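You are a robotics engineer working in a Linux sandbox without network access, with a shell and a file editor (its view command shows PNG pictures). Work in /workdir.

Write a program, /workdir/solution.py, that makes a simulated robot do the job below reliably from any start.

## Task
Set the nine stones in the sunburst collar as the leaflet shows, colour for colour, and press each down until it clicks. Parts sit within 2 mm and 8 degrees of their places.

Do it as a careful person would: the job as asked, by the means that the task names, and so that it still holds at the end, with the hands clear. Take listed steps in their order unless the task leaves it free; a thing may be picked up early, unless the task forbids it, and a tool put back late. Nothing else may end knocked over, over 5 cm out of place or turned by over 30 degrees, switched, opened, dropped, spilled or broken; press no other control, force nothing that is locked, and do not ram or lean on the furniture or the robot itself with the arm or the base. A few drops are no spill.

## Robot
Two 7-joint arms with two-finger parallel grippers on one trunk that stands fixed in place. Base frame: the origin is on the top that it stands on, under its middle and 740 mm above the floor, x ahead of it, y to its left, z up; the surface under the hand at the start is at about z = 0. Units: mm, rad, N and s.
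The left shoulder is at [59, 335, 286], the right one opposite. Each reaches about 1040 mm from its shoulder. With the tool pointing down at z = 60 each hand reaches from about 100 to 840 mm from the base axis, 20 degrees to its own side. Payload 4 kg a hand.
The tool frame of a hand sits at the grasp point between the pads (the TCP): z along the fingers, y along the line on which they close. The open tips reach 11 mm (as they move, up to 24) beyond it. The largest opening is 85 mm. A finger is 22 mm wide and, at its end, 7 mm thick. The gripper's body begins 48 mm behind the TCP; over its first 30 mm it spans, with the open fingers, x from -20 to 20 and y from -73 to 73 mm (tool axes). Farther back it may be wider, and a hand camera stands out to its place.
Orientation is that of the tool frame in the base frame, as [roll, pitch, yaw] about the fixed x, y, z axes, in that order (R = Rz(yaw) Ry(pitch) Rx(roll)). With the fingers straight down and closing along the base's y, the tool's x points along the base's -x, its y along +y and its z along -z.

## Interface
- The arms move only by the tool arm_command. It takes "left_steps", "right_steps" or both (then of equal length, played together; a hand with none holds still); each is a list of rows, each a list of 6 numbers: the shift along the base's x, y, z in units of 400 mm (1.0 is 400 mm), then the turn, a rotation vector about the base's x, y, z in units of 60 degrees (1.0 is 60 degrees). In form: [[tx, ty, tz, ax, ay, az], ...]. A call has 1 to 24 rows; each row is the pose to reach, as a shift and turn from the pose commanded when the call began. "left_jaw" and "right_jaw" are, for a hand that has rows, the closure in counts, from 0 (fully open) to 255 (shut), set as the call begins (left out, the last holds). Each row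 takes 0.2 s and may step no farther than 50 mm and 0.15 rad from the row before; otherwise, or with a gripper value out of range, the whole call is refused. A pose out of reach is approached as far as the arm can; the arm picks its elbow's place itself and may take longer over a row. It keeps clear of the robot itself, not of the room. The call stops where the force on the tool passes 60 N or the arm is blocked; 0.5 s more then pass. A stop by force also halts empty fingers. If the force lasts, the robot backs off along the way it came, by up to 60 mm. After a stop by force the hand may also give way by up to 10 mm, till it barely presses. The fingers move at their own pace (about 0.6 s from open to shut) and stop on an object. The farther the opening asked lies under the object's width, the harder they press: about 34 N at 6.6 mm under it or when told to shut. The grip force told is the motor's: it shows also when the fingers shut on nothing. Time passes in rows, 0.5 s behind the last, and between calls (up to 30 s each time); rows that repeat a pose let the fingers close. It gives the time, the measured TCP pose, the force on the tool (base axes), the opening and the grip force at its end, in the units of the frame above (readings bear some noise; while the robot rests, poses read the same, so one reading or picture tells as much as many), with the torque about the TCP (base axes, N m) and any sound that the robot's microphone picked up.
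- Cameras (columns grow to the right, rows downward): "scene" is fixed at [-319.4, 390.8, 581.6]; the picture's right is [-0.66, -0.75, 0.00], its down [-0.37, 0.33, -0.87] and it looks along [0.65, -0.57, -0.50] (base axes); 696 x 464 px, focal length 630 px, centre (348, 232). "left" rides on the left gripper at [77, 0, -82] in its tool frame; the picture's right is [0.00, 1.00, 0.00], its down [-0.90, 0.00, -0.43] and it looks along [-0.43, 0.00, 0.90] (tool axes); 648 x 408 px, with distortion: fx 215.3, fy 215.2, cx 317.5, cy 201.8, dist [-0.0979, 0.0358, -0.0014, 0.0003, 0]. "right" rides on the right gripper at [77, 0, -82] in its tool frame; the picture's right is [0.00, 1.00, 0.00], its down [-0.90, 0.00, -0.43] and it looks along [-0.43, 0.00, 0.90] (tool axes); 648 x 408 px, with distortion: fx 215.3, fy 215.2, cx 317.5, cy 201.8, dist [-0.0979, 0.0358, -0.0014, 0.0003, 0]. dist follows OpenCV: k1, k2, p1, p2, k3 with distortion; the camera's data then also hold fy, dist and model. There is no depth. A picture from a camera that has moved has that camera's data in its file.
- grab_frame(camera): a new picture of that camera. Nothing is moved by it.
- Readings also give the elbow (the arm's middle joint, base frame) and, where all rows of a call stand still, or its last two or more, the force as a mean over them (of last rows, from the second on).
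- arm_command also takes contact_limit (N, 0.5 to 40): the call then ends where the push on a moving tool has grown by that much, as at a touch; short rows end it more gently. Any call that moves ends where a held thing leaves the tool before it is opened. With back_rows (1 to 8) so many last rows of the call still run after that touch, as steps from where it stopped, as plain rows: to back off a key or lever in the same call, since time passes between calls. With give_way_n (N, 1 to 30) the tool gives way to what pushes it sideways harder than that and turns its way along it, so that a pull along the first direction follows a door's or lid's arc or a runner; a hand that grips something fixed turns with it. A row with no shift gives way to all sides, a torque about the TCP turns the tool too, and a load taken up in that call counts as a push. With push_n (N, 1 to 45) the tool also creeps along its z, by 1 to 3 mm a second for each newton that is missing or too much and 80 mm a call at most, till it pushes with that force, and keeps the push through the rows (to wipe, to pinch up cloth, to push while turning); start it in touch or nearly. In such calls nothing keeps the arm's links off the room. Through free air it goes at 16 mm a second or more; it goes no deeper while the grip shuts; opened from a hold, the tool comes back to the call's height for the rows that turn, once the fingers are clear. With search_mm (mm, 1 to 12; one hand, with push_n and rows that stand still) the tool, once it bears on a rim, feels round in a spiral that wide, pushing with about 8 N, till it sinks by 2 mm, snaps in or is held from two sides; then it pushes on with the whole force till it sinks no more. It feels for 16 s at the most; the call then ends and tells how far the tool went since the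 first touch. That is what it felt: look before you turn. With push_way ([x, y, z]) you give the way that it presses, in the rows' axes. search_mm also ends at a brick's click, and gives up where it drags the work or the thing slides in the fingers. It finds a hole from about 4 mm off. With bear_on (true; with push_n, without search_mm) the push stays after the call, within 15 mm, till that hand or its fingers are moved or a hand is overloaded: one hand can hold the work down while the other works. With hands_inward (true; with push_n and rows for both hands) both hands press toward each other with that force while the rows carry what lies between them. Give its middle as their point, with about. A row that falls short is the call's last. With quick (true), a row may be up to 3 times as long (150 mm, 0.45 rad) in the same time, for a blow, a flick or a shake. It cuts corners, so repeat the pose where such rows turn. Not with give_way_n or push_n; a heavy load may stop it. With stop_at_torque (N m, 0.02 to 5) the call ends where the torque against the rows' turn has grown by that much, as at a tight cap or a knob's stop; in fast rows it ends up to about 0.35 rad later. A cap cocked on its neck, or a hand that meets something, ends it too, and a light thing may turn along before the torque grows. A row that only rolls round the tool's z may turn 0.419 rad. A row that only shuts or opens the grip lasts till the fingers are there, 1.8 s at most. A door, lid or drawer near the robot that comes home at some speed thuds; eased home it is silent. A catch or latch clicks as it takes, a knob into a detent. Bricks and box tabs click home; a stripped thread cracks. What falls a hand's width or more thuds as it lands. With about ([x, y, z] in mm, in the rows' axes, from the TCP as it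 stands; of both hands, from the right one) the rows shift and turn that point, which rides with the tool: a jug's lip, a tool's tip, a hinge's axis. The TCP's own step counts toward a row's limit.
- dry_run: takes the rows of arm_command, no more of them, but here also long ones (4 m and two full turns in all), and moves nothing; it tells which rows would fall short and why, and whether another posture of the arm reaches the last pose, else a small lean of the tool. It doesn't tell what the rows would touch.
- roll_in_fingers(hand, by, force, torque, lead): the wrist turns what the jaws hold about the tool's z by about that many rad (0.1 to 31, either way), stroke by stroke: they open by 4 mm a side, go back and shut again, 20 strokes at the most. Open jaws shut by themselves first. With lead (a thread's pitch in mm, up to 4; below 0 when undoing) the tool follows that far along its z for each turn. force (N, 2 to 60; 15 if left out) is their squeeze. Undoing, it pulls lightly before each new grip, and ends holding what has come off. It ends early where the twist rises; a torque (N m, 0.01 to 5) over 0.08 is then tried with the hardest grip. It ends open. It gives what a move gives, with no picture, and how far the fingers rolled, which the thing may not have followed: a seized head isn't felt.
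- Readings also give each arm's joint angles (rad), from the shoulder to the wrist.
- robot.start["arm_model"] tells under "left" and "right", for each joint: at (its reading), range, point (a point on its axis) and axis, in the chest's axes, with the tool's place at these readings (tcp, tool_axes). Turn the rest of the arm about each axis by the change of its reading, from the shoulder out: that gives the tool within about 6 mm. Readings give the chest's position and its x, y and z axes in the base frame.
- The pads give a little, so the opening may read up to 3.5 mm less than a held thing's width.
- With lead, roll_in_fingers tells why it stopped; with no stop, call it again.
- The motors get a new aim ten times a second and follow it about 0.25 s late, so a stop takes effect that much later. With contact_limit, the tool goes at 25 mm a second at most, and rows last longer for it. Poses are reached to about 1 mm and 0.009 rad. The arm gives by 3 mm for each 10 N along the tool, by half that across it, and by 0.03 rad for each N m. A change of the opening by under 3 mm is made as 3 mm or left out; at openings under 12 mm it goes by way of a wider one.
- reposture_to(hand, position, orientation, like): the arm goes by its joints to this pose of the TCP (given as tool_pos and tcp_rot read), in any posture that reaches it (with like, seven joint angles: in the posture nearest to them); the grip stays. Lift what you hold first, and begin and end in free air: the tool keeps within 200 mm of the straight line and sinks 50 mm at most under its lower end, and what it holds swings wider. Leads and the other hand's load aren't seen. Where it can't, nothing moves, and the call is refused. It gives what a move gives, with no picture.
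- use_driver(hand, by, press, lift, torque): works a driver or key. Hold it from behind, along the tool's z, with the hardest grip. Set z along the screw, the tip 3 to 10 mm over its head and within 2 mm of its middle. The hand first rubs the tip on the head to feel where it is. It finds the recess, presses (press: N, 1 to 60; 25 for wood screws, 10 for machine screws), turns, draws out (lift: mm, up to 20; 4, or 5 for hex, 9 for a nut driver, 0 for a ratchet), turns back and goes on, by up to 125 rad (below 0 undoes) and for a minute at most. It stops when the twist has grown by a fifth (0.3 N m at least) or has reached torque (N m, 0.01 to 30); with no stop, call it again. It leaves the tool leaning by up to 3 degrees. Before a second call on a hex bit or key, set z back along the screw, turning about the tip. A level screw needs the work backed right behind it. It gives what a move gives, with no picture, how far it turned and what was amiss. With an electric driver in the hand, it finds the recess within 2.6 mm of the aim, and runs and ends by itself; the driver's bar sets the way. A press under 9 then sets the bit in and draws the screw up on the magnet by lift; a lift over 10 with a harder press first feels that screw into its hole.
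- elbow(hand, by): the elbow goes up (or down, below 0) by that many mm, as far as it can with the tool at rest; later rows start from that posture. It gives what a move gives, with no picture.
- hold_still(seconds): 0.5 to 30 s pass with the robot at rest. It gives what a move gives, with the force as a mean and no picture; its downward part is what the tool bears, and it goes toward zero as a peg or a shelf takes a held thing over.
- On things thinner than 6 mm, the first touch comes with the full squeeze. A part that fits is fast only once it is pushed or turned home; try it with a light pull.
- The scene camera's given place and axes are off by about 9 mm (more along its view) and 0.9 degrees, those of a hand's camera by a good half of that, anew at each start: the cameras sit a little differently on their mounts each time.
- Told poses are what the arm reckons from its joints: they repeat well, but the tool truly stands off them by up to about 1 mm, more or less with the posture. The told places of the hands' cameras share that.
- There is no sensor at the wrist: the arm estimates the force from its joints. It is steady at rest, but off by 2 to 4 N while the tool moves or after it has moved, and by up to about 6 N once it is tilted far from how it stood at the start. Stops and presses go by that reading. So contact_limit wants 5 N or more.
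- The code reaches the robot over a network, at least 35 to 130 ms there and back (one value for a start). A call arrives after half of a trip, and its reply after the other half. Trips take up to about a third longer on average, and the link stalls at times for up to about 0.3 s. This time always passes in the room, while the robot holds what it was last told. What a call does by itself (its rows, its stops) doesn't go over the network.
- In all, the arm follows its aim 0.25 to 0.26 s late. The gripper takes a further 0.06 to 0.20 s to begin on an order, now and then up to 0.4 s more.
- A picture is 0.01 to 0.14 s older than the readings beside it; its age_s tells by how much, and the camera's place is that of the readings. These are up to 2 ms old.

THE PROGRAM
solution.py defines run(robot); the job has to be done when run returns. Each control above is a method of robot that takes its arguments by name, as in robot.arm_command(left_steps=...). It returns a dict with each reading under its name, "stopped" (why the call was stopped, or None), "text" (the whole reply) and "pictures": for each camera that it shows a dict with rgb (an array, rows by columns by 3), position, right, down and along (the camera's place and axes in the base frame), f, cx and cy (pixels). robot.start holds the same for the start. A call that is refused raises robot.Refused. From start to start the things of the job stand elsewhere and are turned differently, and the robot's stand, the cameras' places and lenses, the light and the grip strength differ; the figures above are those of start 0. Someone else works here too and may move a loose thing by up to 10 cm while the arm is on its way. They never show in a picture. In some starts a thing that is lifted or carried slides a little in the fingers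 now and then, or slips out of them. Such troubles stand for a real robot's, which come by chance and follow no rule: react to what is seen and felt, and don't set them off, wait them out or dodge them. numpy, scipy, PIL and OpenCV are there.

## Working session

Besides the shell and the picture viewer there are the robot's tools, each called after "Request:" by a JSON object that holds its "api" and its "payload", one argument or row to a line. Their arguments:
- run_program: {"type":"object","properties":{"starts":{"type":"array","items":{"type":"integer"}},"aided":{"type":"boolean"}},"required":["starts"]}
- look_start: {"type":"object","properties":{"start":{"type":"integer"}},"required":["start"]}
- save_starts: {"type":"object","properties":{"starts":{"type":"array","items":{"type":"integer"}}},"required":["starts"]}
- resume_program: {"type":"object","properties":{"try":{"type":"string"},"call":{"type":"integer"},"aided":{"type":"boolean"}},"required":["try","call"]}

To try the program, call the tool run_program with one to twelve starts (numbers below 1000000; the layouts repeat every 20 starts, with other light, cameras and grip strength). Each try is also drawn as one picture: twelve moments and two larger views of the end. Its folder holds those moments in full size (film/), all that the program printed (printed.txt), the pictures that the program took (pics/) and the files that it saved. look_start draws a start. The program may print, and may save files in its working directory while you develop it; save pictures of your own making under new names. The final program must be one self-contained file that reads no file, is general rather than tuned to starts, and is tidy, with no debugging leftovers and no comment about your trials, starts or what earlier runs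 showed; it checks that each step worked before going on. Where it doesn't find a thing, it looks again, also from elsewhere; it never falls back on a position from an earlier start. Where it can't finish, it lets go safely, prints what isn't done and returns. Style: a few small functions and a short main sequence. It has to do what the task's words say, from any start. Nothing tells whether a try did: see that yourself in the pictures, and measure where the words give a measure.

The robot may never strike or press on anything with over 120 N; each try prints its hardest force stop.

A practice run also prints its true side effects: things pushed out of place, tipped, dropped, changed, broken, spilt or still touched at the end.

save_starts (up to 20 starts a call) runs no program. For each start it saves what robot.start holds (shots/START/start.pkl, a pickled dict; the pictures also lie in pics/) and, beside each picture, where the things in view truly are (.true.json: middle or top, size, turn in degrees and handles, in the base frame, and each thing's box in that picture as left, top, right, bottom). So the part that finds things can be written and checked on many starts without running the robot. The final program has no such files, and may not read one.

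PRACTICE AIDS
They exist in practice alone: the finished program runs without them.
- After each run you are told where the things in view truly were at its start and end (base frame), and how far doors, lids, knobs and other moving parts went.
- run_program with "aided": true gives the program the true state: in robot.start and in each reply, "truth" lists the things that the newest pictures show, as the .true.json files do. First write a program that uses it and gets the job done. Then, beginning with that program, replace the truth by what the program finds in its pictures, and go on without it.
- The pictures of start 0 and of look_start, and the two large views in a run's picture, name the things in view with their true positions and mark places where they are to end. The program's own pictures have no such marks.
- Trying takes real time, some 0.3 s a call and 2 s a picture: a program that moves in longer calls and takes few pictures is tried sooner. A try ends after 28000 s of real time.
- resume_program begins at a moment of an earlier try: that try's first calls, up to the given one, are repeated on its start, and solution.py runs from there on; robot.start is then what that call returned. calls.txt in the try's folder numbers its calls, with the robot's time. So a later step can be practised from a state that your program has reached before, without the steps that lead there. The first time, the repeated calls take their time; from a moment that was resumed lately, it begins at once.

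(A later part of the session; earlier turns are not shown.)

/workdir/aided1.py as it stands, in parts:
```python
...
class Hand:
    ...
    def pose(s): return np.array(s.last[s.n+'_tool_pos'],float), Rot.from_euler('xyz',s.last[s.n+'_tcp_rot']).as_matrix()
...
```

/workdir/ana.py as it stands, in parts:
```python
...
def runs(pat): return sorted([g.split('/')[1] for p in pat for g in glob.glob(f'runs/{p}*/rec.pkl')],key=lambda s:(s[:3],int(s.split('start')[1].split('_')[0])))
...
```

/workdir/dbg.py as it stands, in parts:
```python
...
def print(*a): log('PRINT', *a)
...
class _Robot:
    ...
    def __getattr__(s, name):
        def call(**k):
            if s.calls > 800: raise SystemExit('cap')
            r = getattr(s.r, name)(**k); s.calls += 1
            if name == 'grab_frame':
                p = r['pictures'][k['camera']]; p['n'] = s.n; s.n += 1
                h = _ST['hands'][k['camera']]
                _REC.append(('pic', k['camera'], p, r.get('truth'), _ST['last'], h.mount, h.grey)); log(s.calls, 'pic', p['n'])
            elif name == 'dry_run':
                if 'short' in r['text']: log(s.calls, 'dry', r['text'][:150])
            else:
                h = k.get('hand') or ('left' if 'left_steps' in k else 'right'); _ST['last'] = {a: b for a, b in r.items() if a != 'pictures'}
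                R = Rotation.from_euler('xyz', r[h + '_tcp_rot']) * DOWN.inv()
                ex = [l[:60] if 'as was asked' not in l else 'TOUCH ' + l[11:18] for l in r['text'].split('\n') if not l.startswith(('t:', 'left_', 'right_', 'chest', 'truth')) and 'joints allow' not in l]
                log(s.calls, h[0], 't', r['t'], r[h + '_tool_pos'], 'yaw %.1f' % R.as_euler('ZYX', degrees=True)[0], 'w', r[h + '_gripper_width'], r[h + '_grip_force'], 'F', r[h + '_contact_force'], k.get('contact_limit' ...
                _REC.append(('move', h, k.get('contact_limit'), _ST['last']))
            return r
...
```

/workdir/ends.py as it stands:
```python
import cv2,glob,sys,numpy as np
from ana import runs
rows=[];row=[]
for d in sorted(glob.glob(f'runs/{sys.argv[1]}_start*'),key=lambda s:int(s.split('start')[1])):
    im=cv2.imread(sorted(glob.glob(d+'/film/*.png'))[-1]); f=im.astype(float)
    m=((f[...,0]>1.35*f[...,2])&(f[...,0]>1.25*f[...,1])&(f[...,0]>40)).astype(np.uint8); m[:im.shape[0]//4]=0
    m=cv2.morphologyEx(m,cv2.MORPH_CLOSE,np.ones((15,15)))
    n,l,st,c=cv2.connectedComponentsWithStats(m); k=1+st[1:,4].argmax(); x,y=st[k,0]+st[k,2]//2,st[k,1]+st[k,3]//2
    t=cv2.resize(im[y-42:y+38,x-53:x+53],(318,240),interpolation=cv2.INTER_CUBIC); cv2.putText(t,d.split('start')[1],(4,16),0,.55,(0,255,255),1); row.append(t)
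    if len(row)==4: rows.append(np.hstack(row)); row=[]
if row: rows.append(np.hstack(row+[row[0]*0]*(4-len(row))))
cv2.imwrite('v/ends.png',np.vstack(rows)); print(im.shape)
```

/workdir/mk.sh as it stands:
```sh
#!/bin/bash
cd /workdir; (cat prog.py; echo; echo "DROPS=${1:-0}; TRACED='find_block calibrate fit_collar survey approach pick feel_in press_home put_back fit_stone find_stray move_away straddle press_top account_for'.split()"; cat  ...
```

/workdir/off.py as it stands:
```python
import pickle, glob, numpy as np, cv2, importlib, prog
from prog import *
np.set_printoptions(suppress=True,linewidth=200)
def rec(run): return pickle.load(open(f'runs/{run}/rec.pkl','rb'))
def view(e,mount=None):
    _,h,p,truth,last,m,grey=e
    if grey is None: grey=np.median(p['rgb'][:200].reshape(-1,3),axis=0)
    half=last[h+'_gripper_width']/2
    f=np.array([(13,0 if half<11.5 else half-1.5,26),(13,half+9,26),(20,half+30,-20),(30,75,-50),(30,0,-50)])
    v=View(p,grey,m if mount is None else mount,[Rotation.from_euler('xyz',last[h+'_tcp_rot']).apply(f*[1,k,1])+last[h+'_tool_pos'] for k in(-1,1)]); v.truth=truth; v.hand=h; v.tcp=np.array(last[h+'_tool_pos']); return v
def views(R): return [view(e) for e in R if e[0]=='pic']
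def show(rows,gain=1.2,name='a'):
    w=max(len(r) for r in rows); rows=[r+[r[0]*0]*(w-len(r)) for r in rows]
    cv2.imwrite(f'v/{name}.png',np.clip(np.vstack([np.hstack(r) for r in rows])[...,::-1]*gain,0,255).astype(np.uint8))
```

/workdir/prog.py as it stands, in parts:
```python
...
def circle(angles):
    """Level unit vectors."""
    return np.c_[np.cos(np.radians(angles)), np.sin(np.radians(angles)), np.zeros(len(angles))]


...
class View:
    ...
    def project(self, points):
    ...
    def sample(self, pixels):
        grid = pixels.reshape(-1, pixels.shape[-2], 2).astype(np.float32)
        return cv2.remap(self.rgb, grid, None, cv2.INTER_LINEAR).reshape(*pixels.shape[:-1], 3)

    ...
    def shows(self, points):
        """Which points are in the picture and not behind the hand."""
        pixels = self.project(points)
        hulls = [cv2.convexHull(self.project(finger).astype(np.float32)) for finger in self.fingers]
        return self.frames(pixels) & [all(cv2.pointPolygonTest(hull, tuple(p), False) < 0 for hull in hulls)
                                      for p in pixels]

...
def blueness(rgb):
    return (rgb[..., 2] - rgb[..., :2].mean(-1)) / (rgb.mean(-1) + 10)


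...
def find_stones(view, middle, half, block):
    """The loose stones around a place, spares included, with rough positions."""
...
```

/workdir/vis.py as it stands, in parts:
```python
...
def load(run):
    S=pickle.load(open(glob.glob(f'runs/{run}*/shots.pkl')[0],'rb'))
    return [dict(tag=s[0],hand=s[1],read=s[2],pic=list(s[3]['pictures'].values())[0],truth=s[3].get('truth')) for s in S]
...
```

Request:
{"api": "run_program", "payload": {
  "starts": [212,213,214,215,216,217,218,219,220,227,229,232]
}}

```text
start 212: the program ran to its end; ended at 404 s after 268 calls; force stops 0; side effects: none; picture: runs/023_start212/film.png
truly, at the start (base frame, mm): round stone middle [213.0, 143.0, 10.0], turned -89.0 degrees; square stone middle [291.0, -279.0, 10.0], turned -120.0 degrees; square stone middle [124.0, 97.0, 10.0], turned -32.0 degrees; square stone middle [191.0, -273.0, 10.0], turned -84.0 degrees; drop stone middle [195.0, -224.0, 10.0], turned -109.0 degrees; drop stone middle [146.0, 165.0, 10.0], turned -66.0 degrees; drop stone middle [245.0, -225.0, 10.0], turned -65.0 degrees; drop stone middle [242.0, -275.0, 10.0], turned -69.0 degrees; drop stone middle [101.0, 142.0, 10.0], turned -42.0 degrees; collar leaflet middle [475.0, -62.0, 133.0], turned -86.0 degrees; spare stone middle [297.0, -228.0, 10.0], turned -73.0 degrees; charm leaflet middle [459.0, -540.0, 133.0], turned -90.0 degrees; stone tray middle [242.0, -251.0, 5.0], turned -93.0 degrees; spare bead middle [265.0, -381.0, 11.0], turned -90.0 degrees; sunburst collar middle [211.0, -55.0, 27.0], turned -90.0 degrees; spare stone middle [168.0, 120.0, 10.0], turned -77.0 degrees
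truly, at the end (base frame, mm): round stone middle [244.0, -56.0, 33.0], turned -91.0 degrees; square stone middle [226.0, -27.0, 33.0], turned -90.0 degrees; square stone middle [210.0, -56.0, 33.0], turned 0.0 degrees; square stone middle [226.0, -84.0, 33.0], turned 180.0 degrees; drop stone middle [184.0, -56.0, 33.0], turned -90.0 degrees; drop stone middle [195.0, -92.0, 33.0], turned -88.0 degrees; drop stone middle [226.0, -116.0, 33.0], turned -90.0 degrees; drop stone middle [195.0, -19.0, 33.0], turned -90.0 degrees; drop stone middle [226.0, 4.0, 33.0], turned -90.0 degrees; collar leaflet middle [475.0, -62.0, 133.0], turned -86.0 degrees; charm bar middle [210.0, -542.0, 94.0], turned -90.0 degrees; sunburst collar middle [211.0, -56.0, 27.0], turned -90.0 degrees; charm leaflet middle [459.0, -540.0, 133.0], turned -90.0 degrees; ring bead middle [265.0, -429.0, 8.0], turned -90.0 degrees; spare bead middle [215.0, -429.0, 10.0], turned -90.0 degrees; spare bead middle [265.0, -381.0, 11.0], turned -90.0 degrees
Setback: the left arm fell short
Setback: the left arm fell short

start 213: the program ran to its end; ended at 391 s after 246 calls; force stops 0; side effects: none; picture: runs/023_start213/film.png
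truly, at the start (base frame, mm): round stone middle [311.0, 266.0, 10.0], turned -106.0 degrees; square stone middle [203.0, -155.0, 10.0], turned -114.0 degrees; square stone middle [213.0, 246.0, 10.0], turned -49.0 degrees; square stone middle [103.0, -161.0, 10.0], turned -78.0 degrees; drop stone middle [101.0, -111.0, 10.0], turned -103.0 degrees; drop stone middle [253.0, 305.0, 10.0], turned -82.0 degrees; drop stone middle [151.0, -106.0, 10.0], turned -58.0 degrees; drop stone middle [154.0, -157.0, 10.0], turned -63.0 degrees; drop stone middle [204.0, 296.0, 10.0], turned -58.0 degrees; collar leaflet middle [493.0, 118.0, 133.0], turned -89.0 degrees; sunburst collar middle [261.0, 45.0, 27.0], turned -90.0 degrees; spare stone middle [203.0, -104.0, 10.0], turned -67.0 degrees; spare stone middle [262.0, 256.0, 10.0], turned -94.0 degrees; stone tray middle [151.0, -133.0, 5.0], turned -87.0 degrees; stone tray middle [257.0, 280.0, 5.0], turned -79.0 degrees; spare bead middle [315.0, -281.0, 11.0], turned -90.0 degrees
truly, at the end (base frame, mm): round stone middle [295.0, 45.0, 33.0], turned -90.0 degrees; square stone middle [276.0, 73.0, 33.0], turned -89.0 degrees; square stone middle [261.0, 45.0, 33.0], turned -89.0 degrees; square stone middle [277.0, 16.0, 33.0], turned -89.0 degrees; drop stone middle [277.0, -16.0, 33.0], turned -91.0 degrees; drop stone middle [246.0, 8.0, 33.0], turned -89.0 degrees; drop stone middle [234.0, 44.0, 33.0], turned -89.0 degrees; drop stone middle [245.0, 81.0, 33.0], turned -90.0 degrees; drop stone middle [276.0, 105.0, 33.0], turned -90.0 degrees; charm bar middle [260.0, -442.0, 94.0], turned -90.0 degrees; sunburst collar middle [261.0, 45.0, 27.0], turned -89.0 degrees; collar leaflet middle [493.0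, 118.0, 133.0], turned -89.0 degrees; barrel bead middle [265.0, -551.0, 10.0], turned -90.0 degrees; barrel bead middle [315.0, -551.0, 11.0], turned -90.0 degrees; bead tray middle [265.0, -575.0, 5.0], turned -90.0 degrees; spare stone middle [203.0, -104.0, 10.0], turned -67.0 degrees
Setback: the hand doesn't get lined up with the black stone

start 214: the program ran to its end; ended at 330 s after 230 calls; force stops 0; side effects: none; picture: runs/023_start214/film.png
truly, at the start (base frame, mm): round stone middle [306.0, 186.0, 10.0], turned -80.0 degrees; square stone middle [332.0, -211.0, 10.0], turned -116.0 degrees; square stone middle [226.0, 126.0, 10.0], turned -23.0 degrees; square stone middle [232.0, -212.0, 10.0], turned -80.0 degrees; drop stone middle [232.0, -163.0, 10.0], turned -105.0 degrees; drop stone middle [237.0, 196.0, 10.0], turned -57.0 degrees; drop stone middle [282.0, -160.0, 10.0], turned -61.0 degrees; drop stone middle [283.0, -210.0, 10.0], turned -65.0 degrees; drop stone middle [196.0, 167.0, 10.0], turned -32.0 degrees; collar leaflet middle [586.0, 63.0, 133.0], turned -84.0 degrees; spare stone middle [334.0, -160.0, 10.0], turned -69.0 degrees; spare stone middle [266.0, 156.0, 10.0], turned -68.0 degrees; stone tray middle [251.0, 176.0, 5.0], turned -53.0 degrees; sunburst collar middle [311.0, -5.0, 27.0], turned -90.0 degrees; stone tray middle [281.0, -187.0, 5.0], turned -89.0 degrees; spare bead middle [365.0, -331.0, 11.0], turned -90.0 degrees
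truly, at the end (base frame, mm): round stone middle [344.0, -5.0, 33.0], turned -90.0 degrees; square stone middle [326.0, -34.0, 33.0], turned -90.0 degrees; square stone middle [310.0, -5.0, 33.0], turned 0.0 degrees; square stone middle [326.0, 23.0, 33.0], turned -89.0 degrees; drop stone middle [284.0, -5.0, 33.0], turned -89.0 degrees; drop stone middle [295.0, -42.0, 33.0], turned -90.0 degrees; drop stone middle [326.0, -65.0, 33.0], turned -90.0 degrees; drop stone middle [295.0, 32.0, 33.0], turned -91.0 degrees; drop stone middle [326.0, 55.0, 33.0], turned -91.0 degrees; charm bar middle [310.0, -492.0, 94.0], turned -90.0 degrees; sunburst collar middle [311.0, -5.0, 27.0], turned -90.0 degrees; barrel bead middle [265.0, -379.0, 10.0], turned -90.0 degrees; spare bead middle [315.0, -379.0, 10.0], turned -90.0 degrees; loop nut middle [265.0, -601.0, 17.0], turned -65.0 degrees; spare stone middle [334.0, -161.0, 10.0], turned -69.0 degrees; spare stone middle [266.0, 156.0, 10.0], turned -68.0 degrees

start 215: the program ran to its end; ended at 327 s after 224 calls; force stops 0; side effects: none; picture: runs/023_start215/film.png
truly, at the start (base frame, mm): round stone middle [322.0, 140.0, 10.0], turned -115.0 degrees; square stone middle [354.0, -213.0, 10.0], turned -114.0 degrees; square stone middle [222.0, 136.0, 10.0], turned -58.0 degrees; square stone middle [254.0, -218.0, 10.0], turned -78.0 degrees; drop stone middle [253.0, -169.0, 10.0], turned -103.0 degrees; drop stone middle [272.0, 187.0, 10.0], turned -92.0 degrees; drop stone middle [302.0, -164.0, 10.0], turned -59.0 degrees; drop stone middle [305.0, -214.0, 10.0], turned -63.0 degrees; drop stone middle [221.0, 187.0, 10.0], turned -67.0 degrees; collar leaflet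 middle [571.0, -35.0, 133.0], turned -100.0 degrees; spare stone middle [354.0, -161.0, 10.0], turned -67.0 degrees; spare bead middle [365.0, -331.0, 11.0], turned -90.0 degrees; spare stone middle [272.0, 138.0, 10.0], turned -103.0 degrees; stone tray middle [271.0, 163.0, 5.0], turned -88.0 degrees; stone tray middle [303.0, -190.0, 5.0], turned -87.0 degrees; charm leaflet middle [559.0, -490.0, 133.0], turned -90.0 degrees
truly, at the end (base frame, mm): round stone middle [344.0, -6.0, 33.0], turned -121.0 degrees; square stone middle [326.0, -34.0, 33.0], turned -90.0 degrees; square stone middle [310.0, -6.0, 33.0], turned -90.0 degrees; square stone middle [326.0, 23.0, 33.0], turned -90.0 degrees; drop stone middle [284.0, -6.0, 33.0], turned -90.0 degrees; drop stone middle [295.0, -42.0, 33.0], turned -88.0 degrees; drop stone middle [326.0, -66.0, 33.0], turned -90.0 degrees; drop stone middle [295.0, 31.0, 33.0], turned -92.0 degrees; drop stone middle [326.0, 55.0, 33.0], turned -90.0 degrees; charm bar middle [310.0, -492.0, 94.0], turned -90.0 degrees; sunburst collar middle [311.0, -6.0, 27.0], turned -90.0 degrees; collar leaflet middle [571.0, -35.0, 133.0], turned -100.0 degrees; barrel bead middle [265.0, -379.0, 10.0], turned -90.0 degrees; spare stone middle [272.0, 138.0, 10.0], turned -103.0 degrees; spare bead middle [315.0, -379.0, 10.0], turned -90.0 degrees; spare stone middle [355.0, -162.0, 10.0], turned -67.0 degrees

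start 216: the program ran to its end; ended at 335 s after 233 calls; force stops 0; side effects: none; picture: runs/023_start216/film.png
truly, at the start (base frame, mm): round stone middle [322.0, 143.0, 10.0], turned -122.0 degrees; square stone middle [374.0, -201.0, 10.0], turned -114.0 degrees; square stone middle [223.0, 152.0, 10.0], turned -65.0 degrees; square stone middle [274.0, -207.0, 10.0], turned -77.0 degrees; drop stone middle [272.0, -158.0, 10.0], turned -102.0 degrees; drop stone middle [278.0, 197.0, 10.0], turned -99.0 degrees; drop stone middle [322.0, -153.0, 10.0], turned -58.0 degrees; drop stone middle [325.0, -203.0, 10.0], turned -63.0 degrees; drop stone middle [228.0, 203.0, 10.0], turned -74.0 degrees; collar leaflet middle [533.0, -15.0, 133.0], turned -91.0 degrees; spare stone middle [374.0, -150.0, 10.0], turned -67.0 degrees; stone tray middle [323.0, -179.0, 5.0], turned -87.0 degrees; sunburst collar middle [311.0, -5.0, 27.0], turned -90.0 degrees; spare bead middle [365.0, -331.0, 11.0], turned -90.0 degrees; ribbed bead middle [315.0, -331.0, 8.0], turned -90.0 degrees; stone tray middle [275.0, 173.0, 5.0], turned -95.0 degrees
truly, at the end (base frame, mm): round stone middle [345.0, -5.0, 33.0], turned -120.0 degrees; square stone middle [326.0, -34.0, 33.0], turned -91.0 degrees; square stone middle [311.0, -5.0, 33.0], turned -90.0 degrees; square stone middle [326.0, 23.0, 33.0], turned -90.0 degrees; drop stone middle [284.0, -5.0, 33.0], turned -90.0 degrees; drop stone middle [295.0, -42.0, 33.0], turned -89.0 degrees; drop stone middle [326.0, -65.0, 33.0], turned -90.0 degrees; drop stone middle [296.0, 31.0, 33.0], turned -91.0 degrees; drop stone middle [326.0, 55.0, 33.0], turned -90.0 degrees; charm bar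 middle [310.0, -492.0, 94.0], turned -90.0 degrees; sunburst collar middle [311.0, -5.0, 27.0], turned -90.0 degrees; collar leaflet middle [533.0, -15.0, 133.0], turned -91.0 degrees; barrel bead middle [265.0, -379.0, 10.0], turned -90.0 degrees; spare bead middle [315.0, -379.0, 10.0], turned -90.0 degrees; spare stone middle [375.0, -151.0, 10.0], turned -67.0 degrees; spare stone middle [272.0, 148.0, 10.0], turned -110.0 degrees

start 217: the program ran to its end; ended at 413 s after 278 calls; force stops 0; side effects: none; picture: runs/023_start217/film.png
truly, at the start (base frame, mm): round stone middle [254.0, 178.0, 10.0], turned -98.0 degrees; square stone middle [384.0, -231.0, 10.0], turned -119.0 degrees; square stone middle [159.0, 144.0, 10.0], turned -40.0 degrees; square stone middle [284.0, -228.0, 10.0], turned -83.0 degrees; drop stone middle [287.0, -179.0, 10.0], turned -108.0 degrees; drop stone middle [191.0, 208.0, 10.0], turned -74.0 degrees; drop stone middle [336.0, -178.0, 10.0], turned -63.0 degrees; drop stone middle [335.0, -228.0, 10.0], turned -68.0 degrees; drop stone middle [143.0, 193.0, 10.0], turned -50.0 degrees; spare stone middle [389.0, -180.0, 10.0], turned -72.0 degrees; collar leaflet middle [574.0, 59.0, 133.0], turned -101.0 degrees; sunburst collar middle [311.0, -5.0, 27.0], turned -90.0 degrees; stone tray middle [335.0, -204.0, 5.0], turned -92.0 degrees; spare bead middle [365.0, -331.0, 11.0], turned -90.0 degrees; ribbed bead middle [315.0, -331.0, 8.0], turned -90.0 degrees; ring bead middle [365.0, -379.0, 8.0], turned -90.0 degrees
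truly, at the end (base frame, mm): round stone middle [344.0, -5.0, 33.0], turned -91.0 degrees; square stone middle [325.0, -34.0, 33.0], turned -90.0 degrees; square stone middle [311.0, -5.0, 33.0], turned -1.0 degrees; square stone middle [326.0, 23.0, 33.0], turned -91.0 degrees; drop stone middle [327.0, 55.0, 33.0], turned -92.0 degrees; drop stone middle [295.0, -41.0, 33.0], turned -91.0 degrees; drop stone middle [284.0, -4.0, 33.0], turned -91.0 degrees; drop stone middle [296.0, 32.0, 33.0], turned -91.0 degrees; drop stone middle [325.0, -65.0, 33.0], turned -90.0 degrees; sunburst collar middle [311.0, -5.0, 27.0], turned -91.0 degrees; collar leaflet middle [574.0, 59.0, 133.0], turned -101.0 degrees; spare stone middle [389.0, -181.0, 10.0], turned -72.0 degrees; polishing cloth middle [209.0, 653.0, 16.0], its own corners [[124.0, 687.0, 1.0], [104.0, 605.0, 2.0], [274.0, 655.0, 1.0], [245.0, 778.0, 1.0]], 32% lying open; spare stone middle [207.0, 161.0, 10.0], turned -85.0 degrees; stone tray middle [335.0, -205.0, 5.0], turned -92.0 degrees; stone tray middle [198.0, 185.0, 5.0], turned -70.0 degrees

start 218: the program ran to its end; ended at 333 s after 228 calls; force stops 0; side effects: none; picture: runs/023_start218/film.png
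truly, at the start (base frame, mm): round stone middle [388.0, 174.0, 10.0], turned -122.0 degrees; square stone middle [286.0, -217.0, 10.0], turned -111.0 degrees; square stone middle [289.0, 183.0, 10.0], turned -65.0 degrees; square stone middle [187.0, -228.0, 10.0], turned -75.0 degrees; drop stone middle [183.0, -179.0, 10.0], turned -100.0 degrees; drop stone middle [344.0, 228.0, 10.0], turned -99.0 degrees; drop stone middle [232.0, -171.0, 10.0], turned -56.0 degrees; drop stone middle [237.0, -221.0, 10.0], turned -60.0 degrees; drop stone middle [294.0, 234.0, 10.0], turned -74.0 degrees; collar leaflet middle [584.0, 53.0, 133.0], turned -88.0 degrees; sunburst collar middle [311.0, -5.0, 27.0], turned -90.0 degrees; spare stone middle [284.0, -166.0, 10.0], turned -64.0 degrees; spare stone middle [338.0, 179.0, 10.0], turned -110.0 degrees; stone tray middle [341.0, 203.0, 5.0], turned -95.0 degrees; stone tray middle [234.0, -198.0, 5.0], turned -84.0 degrees; spare bead middle [365.0, -331.0, 11.0], turned -90.0 degrees
truly, at the end (base frame, mm): round stone middle [345.0, -6.0, 33.0], turned -119.0 degrees; square stone middle [326.0, -34.0, 33.0], turned -89.0 degrees; square stone middle [311.0, -6.0, 33.0], turned -90.0 degrees; square stone middle [326.0, 23.0, 33.0], turned -90.0 degrees; drop stone middle [284.0, -6.0, 33.0], turned -89.0 degrees; drop stone middle [296.0, -43.0, 33.0], turned -90.0 degrees; drop stone middle [326.0, -66.0, 33.0], turned -88.0 degrees; drop stone middle [295.0, 31.0, 33.0], turned -91.0 degrees; drop stone middle [326.0, 54.0, 33.0], turned -90.0 degrees; charm bar middle [310.0, -492.0, 94.0], turned -90.0 degrees; sunburst collar middle [311.0, -6.0, 27.0], turned -90.0 degrees; barrel bead middle [265.0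, -379.0, 10.0], turned -90.0 degrees; spare bead middle [315.0, -379.0, 10.0], turned -90.0 degrees; collar leaflet middle [584.0, 53.0, 133.0], turned -88.0 degrees; spare stone middle [284.0, -167.0, 10.0], turned -64.0 degrees; spare stone middle [339.0, 179.0, 10.0], turned -110.0 degrees

start 219: the program ran to its end; ended at 337 s after 224 calls; force stops 0; side effects: none; picture: runs/023_start219/film.png
truly, at the start (base frame, mm): round stone middle [312.0, 175.0, 10.0], turned -127.0 degrees; square stone middle [368.0, -236.0, 10.0], turned -124.0 degrees; square stone middle [213.0, 193.0, 10.0], turned -70.0 degrees; square stone middle [269.0, -224.0, 10.0], turned -87.0 degrees; drop stone middle [276.0, -175.0, 10.0], turned -113.0 degrees; drop stone middle [272.0, 233.0, 10.0], turned -104.0 degrees; drop stone middle [325.0, -179.0, 10.0], turned -68.0 degrees; drop stone middle [320.0, -229.0, 10.0], turned -73.0 degrees; drop stone middle [223.0, 243.0, 10.0], turned -79.0 degrees; spare stone middle [377.0, -185.0, 10.0], turned -77.0 degrees; sunburst collar middle [311.0, -5.0, 27.0], turned -90.0 degrees; stone tray middle [322.0, -205.0, 5.0], turned -97.0 degrees; collar leaflet middle [585.0, 79.0, 133.0], turned -102.0 degrees; spare bead middle [365.0, -331.0, 11.0], turned -90.0 degrees; stone tray middle [267.0, 208.0, 5.0], turned -100.0 degrees; spare stone middle [262.0, 184.0, 10.0], turned -115.0 degrees
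truly, at the end (base frame, mm): round stone middle [345.0, -5.0, 33.0], turned -120.0 degrees; square stone middle [326.0, -33.0, 33.0], turned -90.0 degrees; square stone middle [311.0, -5.0, 33.0], turned -89.0 degrees; square stone middle [326.0, 24.0, 33.0], turned -89.0 degrees; drop stone middle [284.0, -5.0, 33.0], turned -89.0 degrees; drop stone middle [295.0, -42.0, 33.0], turned -89.0 degrees; drop stone middle [326.0, -65.0, 33.0], turned -91.0 degrees; drop stone middle [295.0, 32.0, 33.0], turned -90.0 degrees; drop stone middle [326.0, 55.0, 33.0], turned -90.0 degrees; charm bar middle [310.0, -492.0, 94.0], turned -90.0 degrees; sunburst collar middle [311.0, -5.0, 27.0], turned -90.0 degrees; barrel bead middle [265.0, -379.0, 10.0], turned -90.0 degrees; spare bead middle [315.0, -379.0, 10.0], turned -90.0 degrees; collar leaflet middle [585.0, 79.0, 133.0], turned -102.0 degrees; drum bead middle [265.0, -331.0, 12.0], turned -90.0 degrees; ring bead middle [365.0, -379.0, 8.0], turned -90.0 degrees

start 220: the program ran to its end; ended at 345 s after 226 calls; force stops 0; side effects: none; picture: runs/023_start220/film.png
truly, at the start (base frame, mm): round stone middle [365.0, 140.0, 10.0], turned -96.0 degrees; square stone middle [296.0, -271.0, 10.0], turned -115.0 degrees; square stone middle [272.0, 104.0, 10.0], turned -39.0 degrees; square stone middle [196.0, -275.0, 10.0], turned -79.0 degrees; drop stone middle [195.0, -226.0, 10.0], turned -104.0 degrees; drop stone middle [302.0, 169.0, 10.0], turned -73.0 degrees; drop stone middle [245.0, -221.0, 10.0], turned -59.0 degrees; drop stone middle [247.0, -272.0, 10.0], turned -64.0 degrees; drop stone middle [255.0, 152.0, 10.0], turned -48.0 degrees; spare stone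 middle [319.0, 122.0, 10.0], turned -84.0 degrees; stone tray middle [310.0, 145.0, 5.0], turned -69.0 degrees; collar leaflet middle [590.0, -22.0, 133.0], turned -80.0 degrees; sunburst collar middle [311.0, -55.0, 27.0], turned -90.0 degrees; spare bead middle [365.0, -381.0, 11.0], turned -90.0 degrees; spare stone middle [297.0, -220.0, 10.0], turned -68.0 degrees; ribbed bead middle [315.0, -381.0, 8.0], turned -90.0 degrees
truly, at the end (base frame, mm): round stone middle [345.0, -56.0, 33.0], turned -91.0 degrees; square stone middle [326.0, -84.0, 33.0], turned -90.0 degrees; square stone middle [311.0, -56.0, 33.0], turned 0.0 degrees; square stone middle [326.0, -27.0, 33.0], turned 1.0 degrees; drop stone middle [284.0, -56.0, 33.0], turned -91.0 degrees; drop stone middle [296.0, -93.0, 33.0], turned -89.0 degrees; drop stone middle [326.0, -116.0, 33.0], turned -90.0 degrees; drop stone middle [295.0, -19.0, 33.0], turned -89.0 degrees; drop stone middle [326.0, 4.0, 33.0], turned -89.0 degrees; charm bar middle [310.0, -542.0, 94.0], turned -90.0 degrees; sunburst collar middle [311.0, -56.0, 27.0], turned -90.0 degrees; barrel bead middle [265.0, -429.0, 10.0], turned -90.0 degrees; spare stone middle [319.0, 122.0, 10.0], turned -84.0 degrees; spare bead middle [315.0, -429.0, 10.0], turned -90.0 degrees; drum bead middle [265.0, -381.0, 12.0], turned -90.0 degrees; bead tray middle [315.0, -405.0, 5.0], turned -90.0 degrees

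start 227: the program ran to its end; ended at 392 s after 262 calls; force stops 0; side effects: none; picture: runs/023_start227/film.png
truly, at the start (base frame, mm): round stone middle [234.0, 92.0, 10.0], turned -117.0 degrees; square stone middle [289.0, -275.0, 10.0], turned -135.0 degrees; square stone middle [134.0, 91.0, 10.0], turned -59.0 degrees; square stone middle [194.0, -244.0, 10.0], turned -99.0 degrees; drop stone middle [210.0, -198.0, 10.0], turned -124.0 degrees; drop stone middle [184.0, 141.0, 10.0], turned -93.0 degrees; drop stone middle [258.0, -211.0, 10.0], turned -80.0 degrees; drop stone middle [243.0, -259.0, 10.0], turned -84.0 degrees; drop stone middle [134.0, 142.0, 10.0], turned -69.0 degrees; collar leaflet middle [498.0, -91.0, 133.0], turned -90.0 degrees; spare stone middle [308.0, -228.0, 10.0], turned -88.0 degrees; spare bead middle [315.0, -381.0, 11.0], turned -90.0 degrees; charm leaflet middle [509.0, -540.0, 133.0], turned -90.0 degrees; sunburst collar middle [261.0, -55.0, 27.0], turned -90.0 degrees; ring bead middle [315.0, -429.0, 8.0], turned -90.0 degrees; stone tray middle [249.0, -236.0, 5.0], turned -108.0 degrees
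truly, at the end (base frame, mm): round stone middle [295.0, -56.0, 33.0], turned -121.0 degrees; square stone middle [276.0, -84.0, 33.0], turned -179.0 degrees; square stone middle [261.0, -56.0, 33.0], turned -90.0 degrees; square stone middle [276.0, -27.0, 33.0], turned -90.0 degrees; drop stone middle [234.0, -56.0, 33.0], turned -89.0 degrees; drop stone middle [246.0, -93.0, 33.0], turned -89.0 degrees; drop stone middle [276.0, -116.0, 33.0], turned -88.0 degrees; drop stone middle [245.0, -19.0, 33.0], turned -91.0 degrees; drop stone middle [276.0, 4.0, 33.0], turned -89.0 degrees; charm bar middle [260.0, -542.0, 94.0], turned -90.0 degrees; collar leaflet middle [498.0, -91.0, 133.0], turned -90.0 degrees; sunburst collar middle [261.0, -56.0, 27.0], turned -90.0 degrees; spare bead middle [265.0, -429.0, 10.0], turned -90.0 degrees; barrel bead middle [215.0, -429.0, 10.0], turned -90.0 degrees; ring bead middle [315.0, -429.0, 8.0], turned -90.0 degrees; bead tray middle [265.0, -405.0, 5.0], turned -90.0 degrees

start 229: the program ran to its end; ended at 374 s after 249 calls; force stops 0; side effects: none; picture: runs/023_start229/film.png
truly, at the start (base frame, mm): round stone middle [295.0, 123.0, 10.0], turned -142.0 degrees; square stone middle [249.0, -249.0, 10.0], turned -120.0 degrees; square stone middle [204.0, 165.0, 10.0], turned -85.0 degrees; square stone middle [149.0, -244.0, 10.0], turned -84.0 degrees; drop stone middle [153.0, -195.0, 10.0], turned -109.0 degrees; drop stone middle [271.0, 189.0, 10.0], turned -119.0 degrees; drop stone middle [202.0, -195.0, 10.0], turned -64.0 degrees; drop stone middle [200.0, -245.0, 10.0], turned -69.0 degrees; drop stone middle [226.0, 211.0, 10.0], turned -94.0 degrees;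 collar leaflet middle [511.0, -75.0, 133.0], turned -94.0 degrees; stone tray middle [260.0, 167.0, 5.0], turned -115.0 degrees; spare stone middle [249.0, 144.0, 10.0], turned -130.0 degrees; sunburst collar middle [261.0, -55.0, 27.0], turned -90.0 degrees; spare stone middle [254.0, -198.0, 10.0], turned -73.0 degrees; stone tray middle [200.0, -221.0, 5.0], turned -93.0 degrees; spare bead middle [315.0, -381.0, 11.0], turned -90.0 degrees
truly, at the end (base frame, mm): round stone middle [295.0, -55.0, 33.0], turned -152.0 degrees; square stone middle [276.0, -83.0, 33.0], turned -90.0 degrees; square stone middle [261.0, -55.0, 33.0], turned -89.0 degrees; square stone middle [276.0, -26.0, 33.0], turned -1.0 degrees; drop stone middle [276.0, 5.0, 33.0], turned -90.0 degrees; drop stone middle [245.0, -18.0, 33.0], turned -90.0 degrees; drop stone middle [234.0, -55.0, 33.0], turned -90.0 degrees; drop stone middle [245.0, -92.0, 33.0], turned -91.0 degrees; drop stone middle [276.0, -115.0, 33.0], turned -90.0 degrees; sunburst collar middle [261.0, -55.0, 27.0], turned -90.0 degrees; collar leaflet middle [511.0, -75.0, 133.0], turned -94.0 degrees; spare stone middle [249.0, 144.0, 10.0], turned -130.0 degrees; polishing cloth middle [159.0, 603.0, 16.0], its own corners [[74.0, 637.0, 1.0], [54.0, 555.0, 2.0], [224.0, 605.0, 1.0], [195.0, 728.0, 1.0]], 32% lying open; stone tray middle [260.0, 167.0, 5.0], turned -115.0 degrees; spare stone middle [255.0, -199.0, 10.0], turned -73.0 degrees; stone tray middle [200.0, -222.0, 5.0], turned -93.0 degrees

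start 232: the program ran to its end; ended at 424 s after 307 calls; force stops 0; side effects: none; picture: runs/023_start232/film.png
truly, at the start (base frame, mm): round stone middle [213.0, 143.0, 10.0], turned -89.0 degrees; square stone middle [291.0, -279.0, 10.0], turned -120.0 degrees; square stone middle [124.0, 97.0, 10.0], turned -32.0 degrees; square stone middle [191.0, -273.0, 10.0], turned -84.0 degrees; drop stone middle [195.0, -224.0, 10.0], turned -109.0 degrees; drop stone middle [146.0, 165.0, 10.0], turned -66.0 degrees; drop stone middle [245.0, -225.0, 10.0], turned -65.0 degrees; drop stone middle [242.0, -275.0, 10.0], turned -69.0 degrees; drop stone middle [101.0, 143.0, 10.0], turned -42.0 degrees; collar leaflet middle [475.0, -62.0, 133.0], turned -86.0 degrees; spare stone middle [297.0, -228.0, 10.0], turned -73.0 degrees; stone tray middle [242.0, -251.0, 5.0], turned -93.0 degrees; sunburst collar middle [211.0, -55.0, 27.0], turned -90.0 degrees; spare bead middle [265.0, -381.0, 11.0], turned -90.0 degrees; ribbed bead middle [215.0, -381.0, 8.0], turned -90.0 degrees; ring bead middle [265.0, -429.0, 8.0], turned -90.0 degrees
truly, at the end (base frame, mm): round stone middle [245.0, -55.0, 33.0], turned -91.0 degrees; square stone middle [227.0, -83.0, 33.0], turned -89.0 degrees; square stone middle [211.0, -55.0, 33.0], turned 0.0 degrees; square stone middle [226.0, -26.0, 33.0], turned 0.0 degrees; drop stone middle [227.0, -115.0, 33.0], turned -91.0 degrees; drop stone middle [196.0, -92.0, 33.0], turned -89.0 degrees; drop stone middle [184.0, -55.0, 33.0], turned -91.0 degrees; drop stone middle [196.0, -18.0, 33.0], turned -89.0 degrees; drop stone middle [226.0, 5.0, 33.0], turned -89.0 degrees; collar leaflet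 middle [475.0, -62.0, 133.0], turned -86.0 degrees; charm bar middle [210.0, -542.0, 94.0], turned -90.0 degrees; sunburst collar middle [211.0, -55.0, 27.0], turned -90.0 degrees; charm leaflet middle [459.0, -540.0, 133.0], turned -90.0 degrees; ring bead middle [265.0, -429.0, 8.0], turned -90.0 degrees; spare bead middle [215.0, -429.0, 10.0], turned -90.0 degrees; spare bead middle [265.0, -381.0, 11.0], turned -90.0 degrees
Setback: the teal stone doesn't find its seat
```

```bash
cd /workdir && python ends.py 023 >/dev/null; for s in 212 213; do echo == $s; python - <<E
import glob,json,numpy as np
calls=[l.split() for l in open('runs/023_start$s/calls.txt')]
g=[c for c in calls if c[3]=='grab_frame']
F=sorted(f for f in glob.glob('runs/023_start$s/pics/*.json') if not f.split('/')[-1].startswith('000'))
for c,f in list(zip(g,F))[18:28]:
    j=json.load(open(f)); r=np.array(j['right']); yaw=np.degrees(np.arctan2(-r[0],r[1]))
    tcp=np.array(j['position'])+77*np.array([np.cos(np.radians(yaw)),np.sin(np.radians(yaw)),0])-[0,0,82]
    i=int(c[0]); print(c[0],f.split('/')[-1],tcp.round(),round(yaw),''.join(x[3][0] for x in calls[i:i+22]).split('g')[0])
E
done
```

```text
== 212
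94 115_left.json [ 290. -280.   77.] -30 daaaaaaa
103 126_left.json [252. -27.  78.] 0 aaaaaaaaaaaaa
117 142_left.json [ 314. -235.  196.] 0 aaaa
122 148_right.json [317. 125. 197.] 0 aaaa
127 154_left.json [ 256. -305.  197.] 0 daaa
132 160_left.json [ 318. -234.  198.] 0 da
135 163_left.json [ 197. -275.   79.] -32 daaaa
141 169_left.json [ 316. -234.  197.] 0 aaaa
146 175_right.json [317. 125. 198.] 0 aaaa
151 181_left.json [ 256. -305.  199.] 0 dda
== 213
94 115_left.json [ 110. -162.   75.] 4 ada
98 120_left.json [ 202. -156.   76.] -22 daaaaaaa
107 130_left.json [302.  73.  76.] 0 aaaaaaa
115 139_left.json [ 366. -134.  195.] 0 da
118 143_left.json [ 130. -174.   76.] 20 daaaaaaa
127 153_left.json [303.  18.  76.] 1 aaaaaada
136 163_left.json [ 154. -157.   75.] 30 daaaaaaa
145 173_left.json [271.  82.  75.] 1 aaaaaaaaada
157 187_right.json [254. 304.  78.] 11 daaaaaaa
166 197_right.json [272.   8.  79.] 1 aaaaaada
```

View /workdir/v/ends.png

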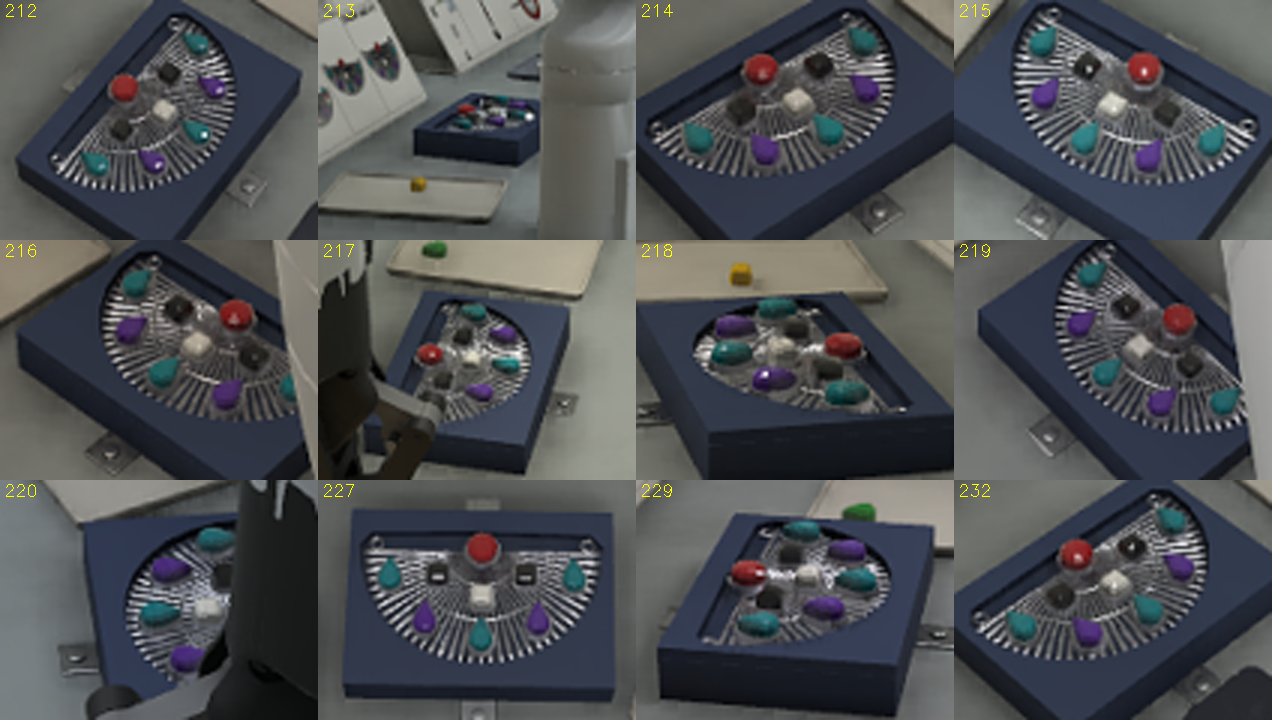

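```bash
cd /workdir && sed -i "s/ex = \[l\[:60\]/ex = [l[:230]/" dbg.py && ./mk.sh 0
```

```text
(no output)
```

Request:
{"api": "run_program", "payload": {
  "starts": [212],
  "aided": true
}}

```text
start 212: the program ran to its end; ended at 440 s after 313 calls; force stops 0; side effects: none; picture: runs/024_start212/film.png
truly, at the start (base frame, mm): round stone middle [213.0, 143.0, 10.0], turned -89.0 degrees; square stone middle [291.0, -279.0, 10.0], turned -120.0 degrees; square stone middle [124.0, 97.0, 10.0], turned -32.0 degrees; square stone middle [191.0, -273.0, 10.0], turned -84.0 degrees; drop stone middle [195.0, -224.0, 10.0], turned -109.0 degrees; drop stone middle [146.0, 165.0, 10.0], turned -66.0 degrees; drop stone middle [245.0, -225.0, 10.0], turned -65.0 degrees; drop stone middle [242.0, -275.0, 10.0], turned -69.0 degrees; drop stone middle [101.0, 142.0, 10.0], turned -42.0 degrees; collar leaflet middle [475.0, -62.0, 133.0], turned -86.0 degrees; spare stone middle [297.0, -228.0, 10.0], turned -73.0 degrees; charm leaflet middle [459.0, -540.0, 133.0], turned -90.0 degrees; stone tray middle [242.0, -251.0, 5.0], turned -93.0 degrees; spare bead middle [265.0, -381.0, 11.0], turned -90.0 degrees; sunburst collar middle [211.0, -55.0, 27.0], turned -90.0 degrees; spare stone middle [168.0, 120.0, 10.0], turned -77.0 degrees
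truly, at the end (base frame, mm): round stone middle [244.0, -55.0, 33.0], turned -91.0 degrees; square stone middle [226.0, -26.0, 33.0], turned -90.0 degrees; square stone middle [210.0, -54.0, 33.0], turned -1.0 degrees; square stone middle [226.0, -83.0, 33.0], turned -1.0 degrees; drop stone middle [227.0, 6.0, 33.0], turned -92.0 degrees; drop stone middle [196.0, -17.0, 33.0], turned -90.0 degrees; drop stone middle [184.0, -54.0, 33.0], turned -92.0 degrees; drop stone middle [195.0, -91.0, 33.0], turned -90.0 degrees; drop stone middle [225.0, -115.0, 33.0], turned -90.0 degrees; collar leaflet middle [475.0, -62.0, 133.0], turned -86.0 degrees; sunburst collar middle [211.0, -54.0, 27.0], turned -91.0 degrees; spare stone middle [168.0, 120.0, 10.0], turned -77.0 degrees; polishing cloth middle [109.0, 603.0, 16.0], its own corners [[24.0, 637.0, 1.0], [4.0, 555.0, 2.0], [174.0, 605.0, 1.0], [145.0, 728.0, 1.0]], 32% lying open; spare stone middle [297.0, -230.0, 10.0], turned -73.0 degrees; stone tray middle [157.0, 142.0, 5.0], turned -62.0 degrees; stone tray middle [243.0, -253.0, 5.0], turned -93.0 degrees
```

```bash
cd /workdir && cp prog.py solution.py; grep -E "PRINT|reach|dry|^# survey|^# pick|^# approach" runs/024_start212/log.txt | sed -E 's/ F \[[^]]*\]//; s/ 4.00 / /g' | cut -c1-290 | sed -n 1,48p
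```

```text
# survey (left) -> ((purple [242.17 -276.93 19.06]) (teal [243.17 -227.90 -136.21]) (spare [295.73 -229.51 0.000]) (black [291.32 -280.37 -28.19]))
# survey (right) -> ((red [212.89 143.87 -1.83]) (purple [146.77 165.41 28.69]) (teal [102.06 142.76 54.05]) (spare [169.07 120.50 0.000]) (white [124.16 96.94 -32.55]))
# approach (right (red [212.89 143.87 -1.83]) -1.83) -> ((red [213.47 143.97 1.01]) 1.01 view14)
# pick (right (red [212.89 143.87 -1.83]) -1.83) -> ([214.00 143.50 3.10 0.89] -0.10 -1.26 4.90)
# approach (right (white [124.16 96.94 -32.55]) -32.55) -> ((white [125.11 96.93 -33.49]) -33.49 view16)
# pick (right (white [124.16 96.94 -32.55]) -32.55) -> ([125.50 97.20 3.60 -33.49] 0.02 0.66 4.50)
# approach (left (black [291.32 -280.37 -28.19]) -28.19) -> ((black [291.21 -279.31 -29.84]) -29.84 view18)
# pick (left (black [291.32 -280.37 -28.19]) -28.19) -> ([291.10 -278.80 3.50 -29.71] 0.70 0.18 4.50)
# survey (left 80 180) -> ((purple [242.01 -277.73 19.87]) (teal [244.45 -226.91 25.28]) (spare [295.61 -230.48 0.000]) (black [193.94 -273.64 6.35]) (white [194.37 -223.88 -11.24]))
113 l t 164.1 [197.0, -272.6, 80.8] yaw 6.3 w 26.7 0.0  174 left hand out of reach, approached as far as the arm can: row 4 (row 4: the arm would meet the robot's body; short by 5.0 mm and 0.017 rad)
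115 dry left hand would fall short: row 6, 7, 8, 9, 10, 11, 12, 13 (row 6: the arm would meet the robot's body; short by 3.0 mm and 0.0 rad; no clear posture 
119 dry left hand would fall short: row 12, 13 (row 12: the arm would meet the robot's body; short by 0.0 mm and 0.122 rad; no clear posture reaches the last 
# approach (left (black [193.94 -273.64 6.35]) 6.35) -> ((black [190.52 -274.22 8.20]) -81.80 view22)
# pick (left (black [193.94 -273.64 6.35]) 6.35) -> ([191.00 -274.20 3.70 -81.97] 0.04 89.63 4.40)
# approach (left (purple [242.01 -277.73 19.87]) 19.87) -> ((purple [241.32 -275.73 20.02]) 20.02 view24)
# pick SETBACK the purple stone isn't between the fingers
PRINT Setback: the purple stone isn't between the fingers
# approach (right (purple [146.77 165.41 28.69]) 28.69) -> ((purple [147.53 165.27 23.25]) 23.25 view25)
# pick (right (purple [146.77 165.41 28.69]) 28.69) -> ([147.60 165.30 3.30 23.01] 0.23 1.10 4.80)
# survey (right 80 180) -> ((teal [102.27 142.86 53.68]) (spare [169.33 120.48 0.000]))
# survey (left 80 180) -> ((purple [293.56 -288.26 21.01]) (teal [192.69 -228.33 -22.80]) (teal [244.03 -228.18 -132.85]) (spare [295.79 -229.94 0.000]))
# approach (left (purple [293.56 -288.26 21.01]) 21.01) -> ((purple [293.50 -287.94 21.14]) 21.14 view29)
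# pick (left (purple [293.56 -288.26 21.01]) 21.01) -> ([293.40 -288.60 3.30 21.00] 0.78 -0.32 4.60)
# approach (left (teal [192.69 -228.33 -22.80]) -22.80) -> ((teal [194.97 -226.43 -17.94]) -17.94 view31)
# pick (left (teal [192.69 -228.33 -22.80]) -22.80) -> ([195.30 -226.30 3.50 -17.97] -0.16 -0.69 4.30)
# approach (left (teal [244.03 -228.18 -132.85]) 47.15) -> ((teal [245.32 -226.33 26.76]) 26.76 view33)
# pick (left (teal [244.03 -228.18 -132.85]) 47.15) -> ([245.40 -226.60 3.40 26.79] 0.42 0.21 4.40)
# approach (right (teal [102.27 142.86 53.68]) 53.68) -> ((teal [103.08 143.71 48.96]) 48.96 view35)
# pick (right (teal [102.27 142.86 53.68]) 53.68) -> ([103.20 143.80 3.50 48.68] 0.22 -0.51 4.40)
PRINT Setback: the teal stone doesn't find its seat
# survey (right 80 180) -> ((teal [103.64 142.45 45.54]) (spare [168.76 120.55 0.000]))
# approach (right (teal [103.64 142.45 45.54]) 45.54) -> ((teal [103.03 143.02 38.34]) 38.34 view39)
# pick (right (teal [103.64 142.45 45.54]) 45.54) -> ([103.10 143.00 3.60 38.59] 0.31 0.05 4.30)
```

```bash
cd /workdir && python - <<'E'
from off import *
V=views(rec('024_start212'))
show([[V[6].rgb[:260,110:530],V[20].rgb[:260,110:530]]],1.3)
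im=cv2.imread('v/a.png'); cv2.imwrite('v/a.png',cv2.resize(im,None,fx=1.5,fy=1.5,interpolation=cv2.INTER_CUBIC))
for v in (V[6],V[20]):
  for p in ((191,-273),(195,-224)):
    point=np.array([*p,10.]); core, ring = (point + radius * circle(np.arange(0, 360, 6)) for radius in (4, 19))
    c,r=v.sample(v.project(core)),v.sample(v.project(ring)); print(v.project(point[None]).round(),np.median(c,0).round(),np.percentile(r.mean(-1),[30,80]).round(),np.percentile(blueness(r),70).round(3))
E
```

```text
[[288. 126.]] [121. 120. 123.] [138. 147.] -0.072
[[330. 130.]] [131. 164. 172.] [146. 150.] -0.067
[[288. 126.]] [122. 120. 120.] [149. 162.] -0.07
[[329. 130.]] [126. 163. 171.] [160. 164.] -0.066
```

View /workdir/v/a.png

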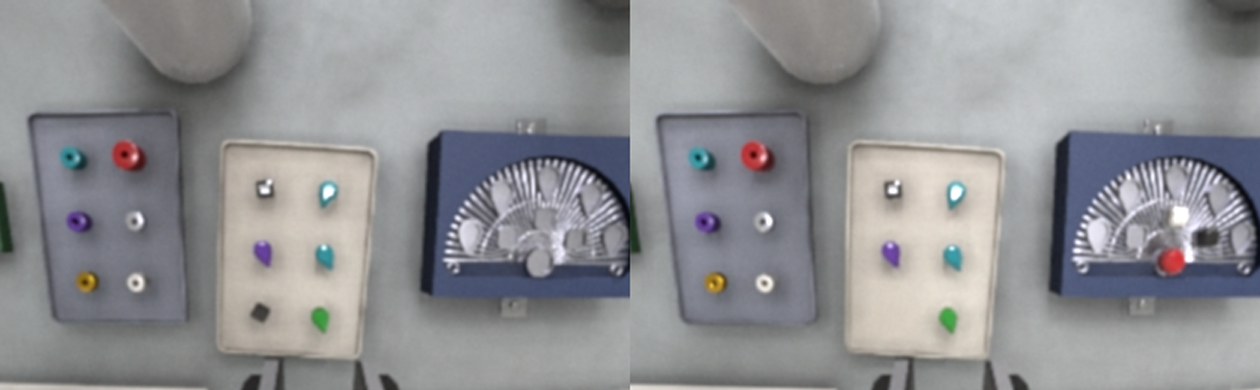

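```bash
cd /workdir && cat > t19.py <<'E'
from off import *
import prog,sys
from ana import runs
from multiprocessing import Pool
def variant(rad,pw,kw,pb):
    def stands_out(view, colour, point):
        core, ring = (point + radius * circle(np.arange(0, 360, 6)) for radius in (rad, 19))
        if not view.shows(core).all() or view.shows(ring).mean() < 0.5: return False
        core, ring = view.sample(view.project(core)).mean(-1), view.sample(view.project(ring[view.shows(ring)]))
        dark, bright = np.percentile(ring.mean(-1), [30, 80])
        contrast = {"white": np.percentile(core,pw) > kw * bright, "black": np.percentile(core, pb) < 0.6 * dark}
        return bright < 1.5 * dark and np.percentile(blueness(ring), 70) < 0.045 and contrast.get(colour, True)
    return stands_out
VS=[(4,50,1.13,30),(5,50,1.13,30),(5.5,50,1.1,30),(5,25,1.05,30),(5.5,30,1.05,25)]
def job(run):
    R=rec(run); V=views(R); out=np.zeros((len(VS),6),int)
    T0={}
    for t in V[6].truth+V[13].truth: T0[(t['name'],round(t['centre'][0]/9),round(t['centre'][1]/9))]=t
    block=np.array([e[2][1] for e in R if e[0]=='calibrate'][0]); 
    for v in V[6:]:
        if abs(v.tcp[1]-block[1])<100 and v.tcp[2]<120 or (v.tcp[2]>85 and v.picture['n'] in range(7,13)): continue
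        T=[t for t in v.truth or [] if t['name'].endswith('stone') and t['centre'][2]<15]
        far=v.tcp[2]>150
        for k,var in enumerate(VS):
            prog.stands_out=variant(*var)
            S=prog.find_stones(v,v.tcp-[80*far,0,0],220 if far else 130,block)
            for t in T:
                near=[s.colour for s in S if np.hypot(*(s.pose[:2]-t['centre'][:2]))<9]
                col=('white' if t['centre'][1]>block[1] else 'black') if t['name']=='square stone' else None
                if 'white' in near and col!='white': out[k,4+(col=='black')]+=1
                if col and (abs(t['centre'][1]-v.tcp[1])<90 if far else np.hypot(*(v.tcp[:2]-t['centre'][:2]))<10):
                    out[k,2*(col=='black')]+=1; out[k,1+2*(col=='black')]+=col not in near
    return out
with Pool(2) as p: O=sum(p.map(job,runs(['017','018','024'])))
print('white n, missed; black n, missed; white on coloured, on black')
for v,o in zip(VS,O): print(v,o)
E
time python t19.py
```

```text
white n, missed; black n, missed; white on coloured, on black
(4, 50, 1.13, 30) [ 52   2 110   3   2   0]
(5, 50, 1.13, 30) [ 52   2 110   3   0   0]
(5.5, 50, 1.1, 30) [ 52   2 110   3   0   0]
(5, 25, 1.05, 30) [ 52   2 110   3   0   0]
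(5.5, 30, 1.05, 25) [ 52   2 110   3   0   0]
real	1m27.823s
user	2m47.037s
sys	0m1.737s
```

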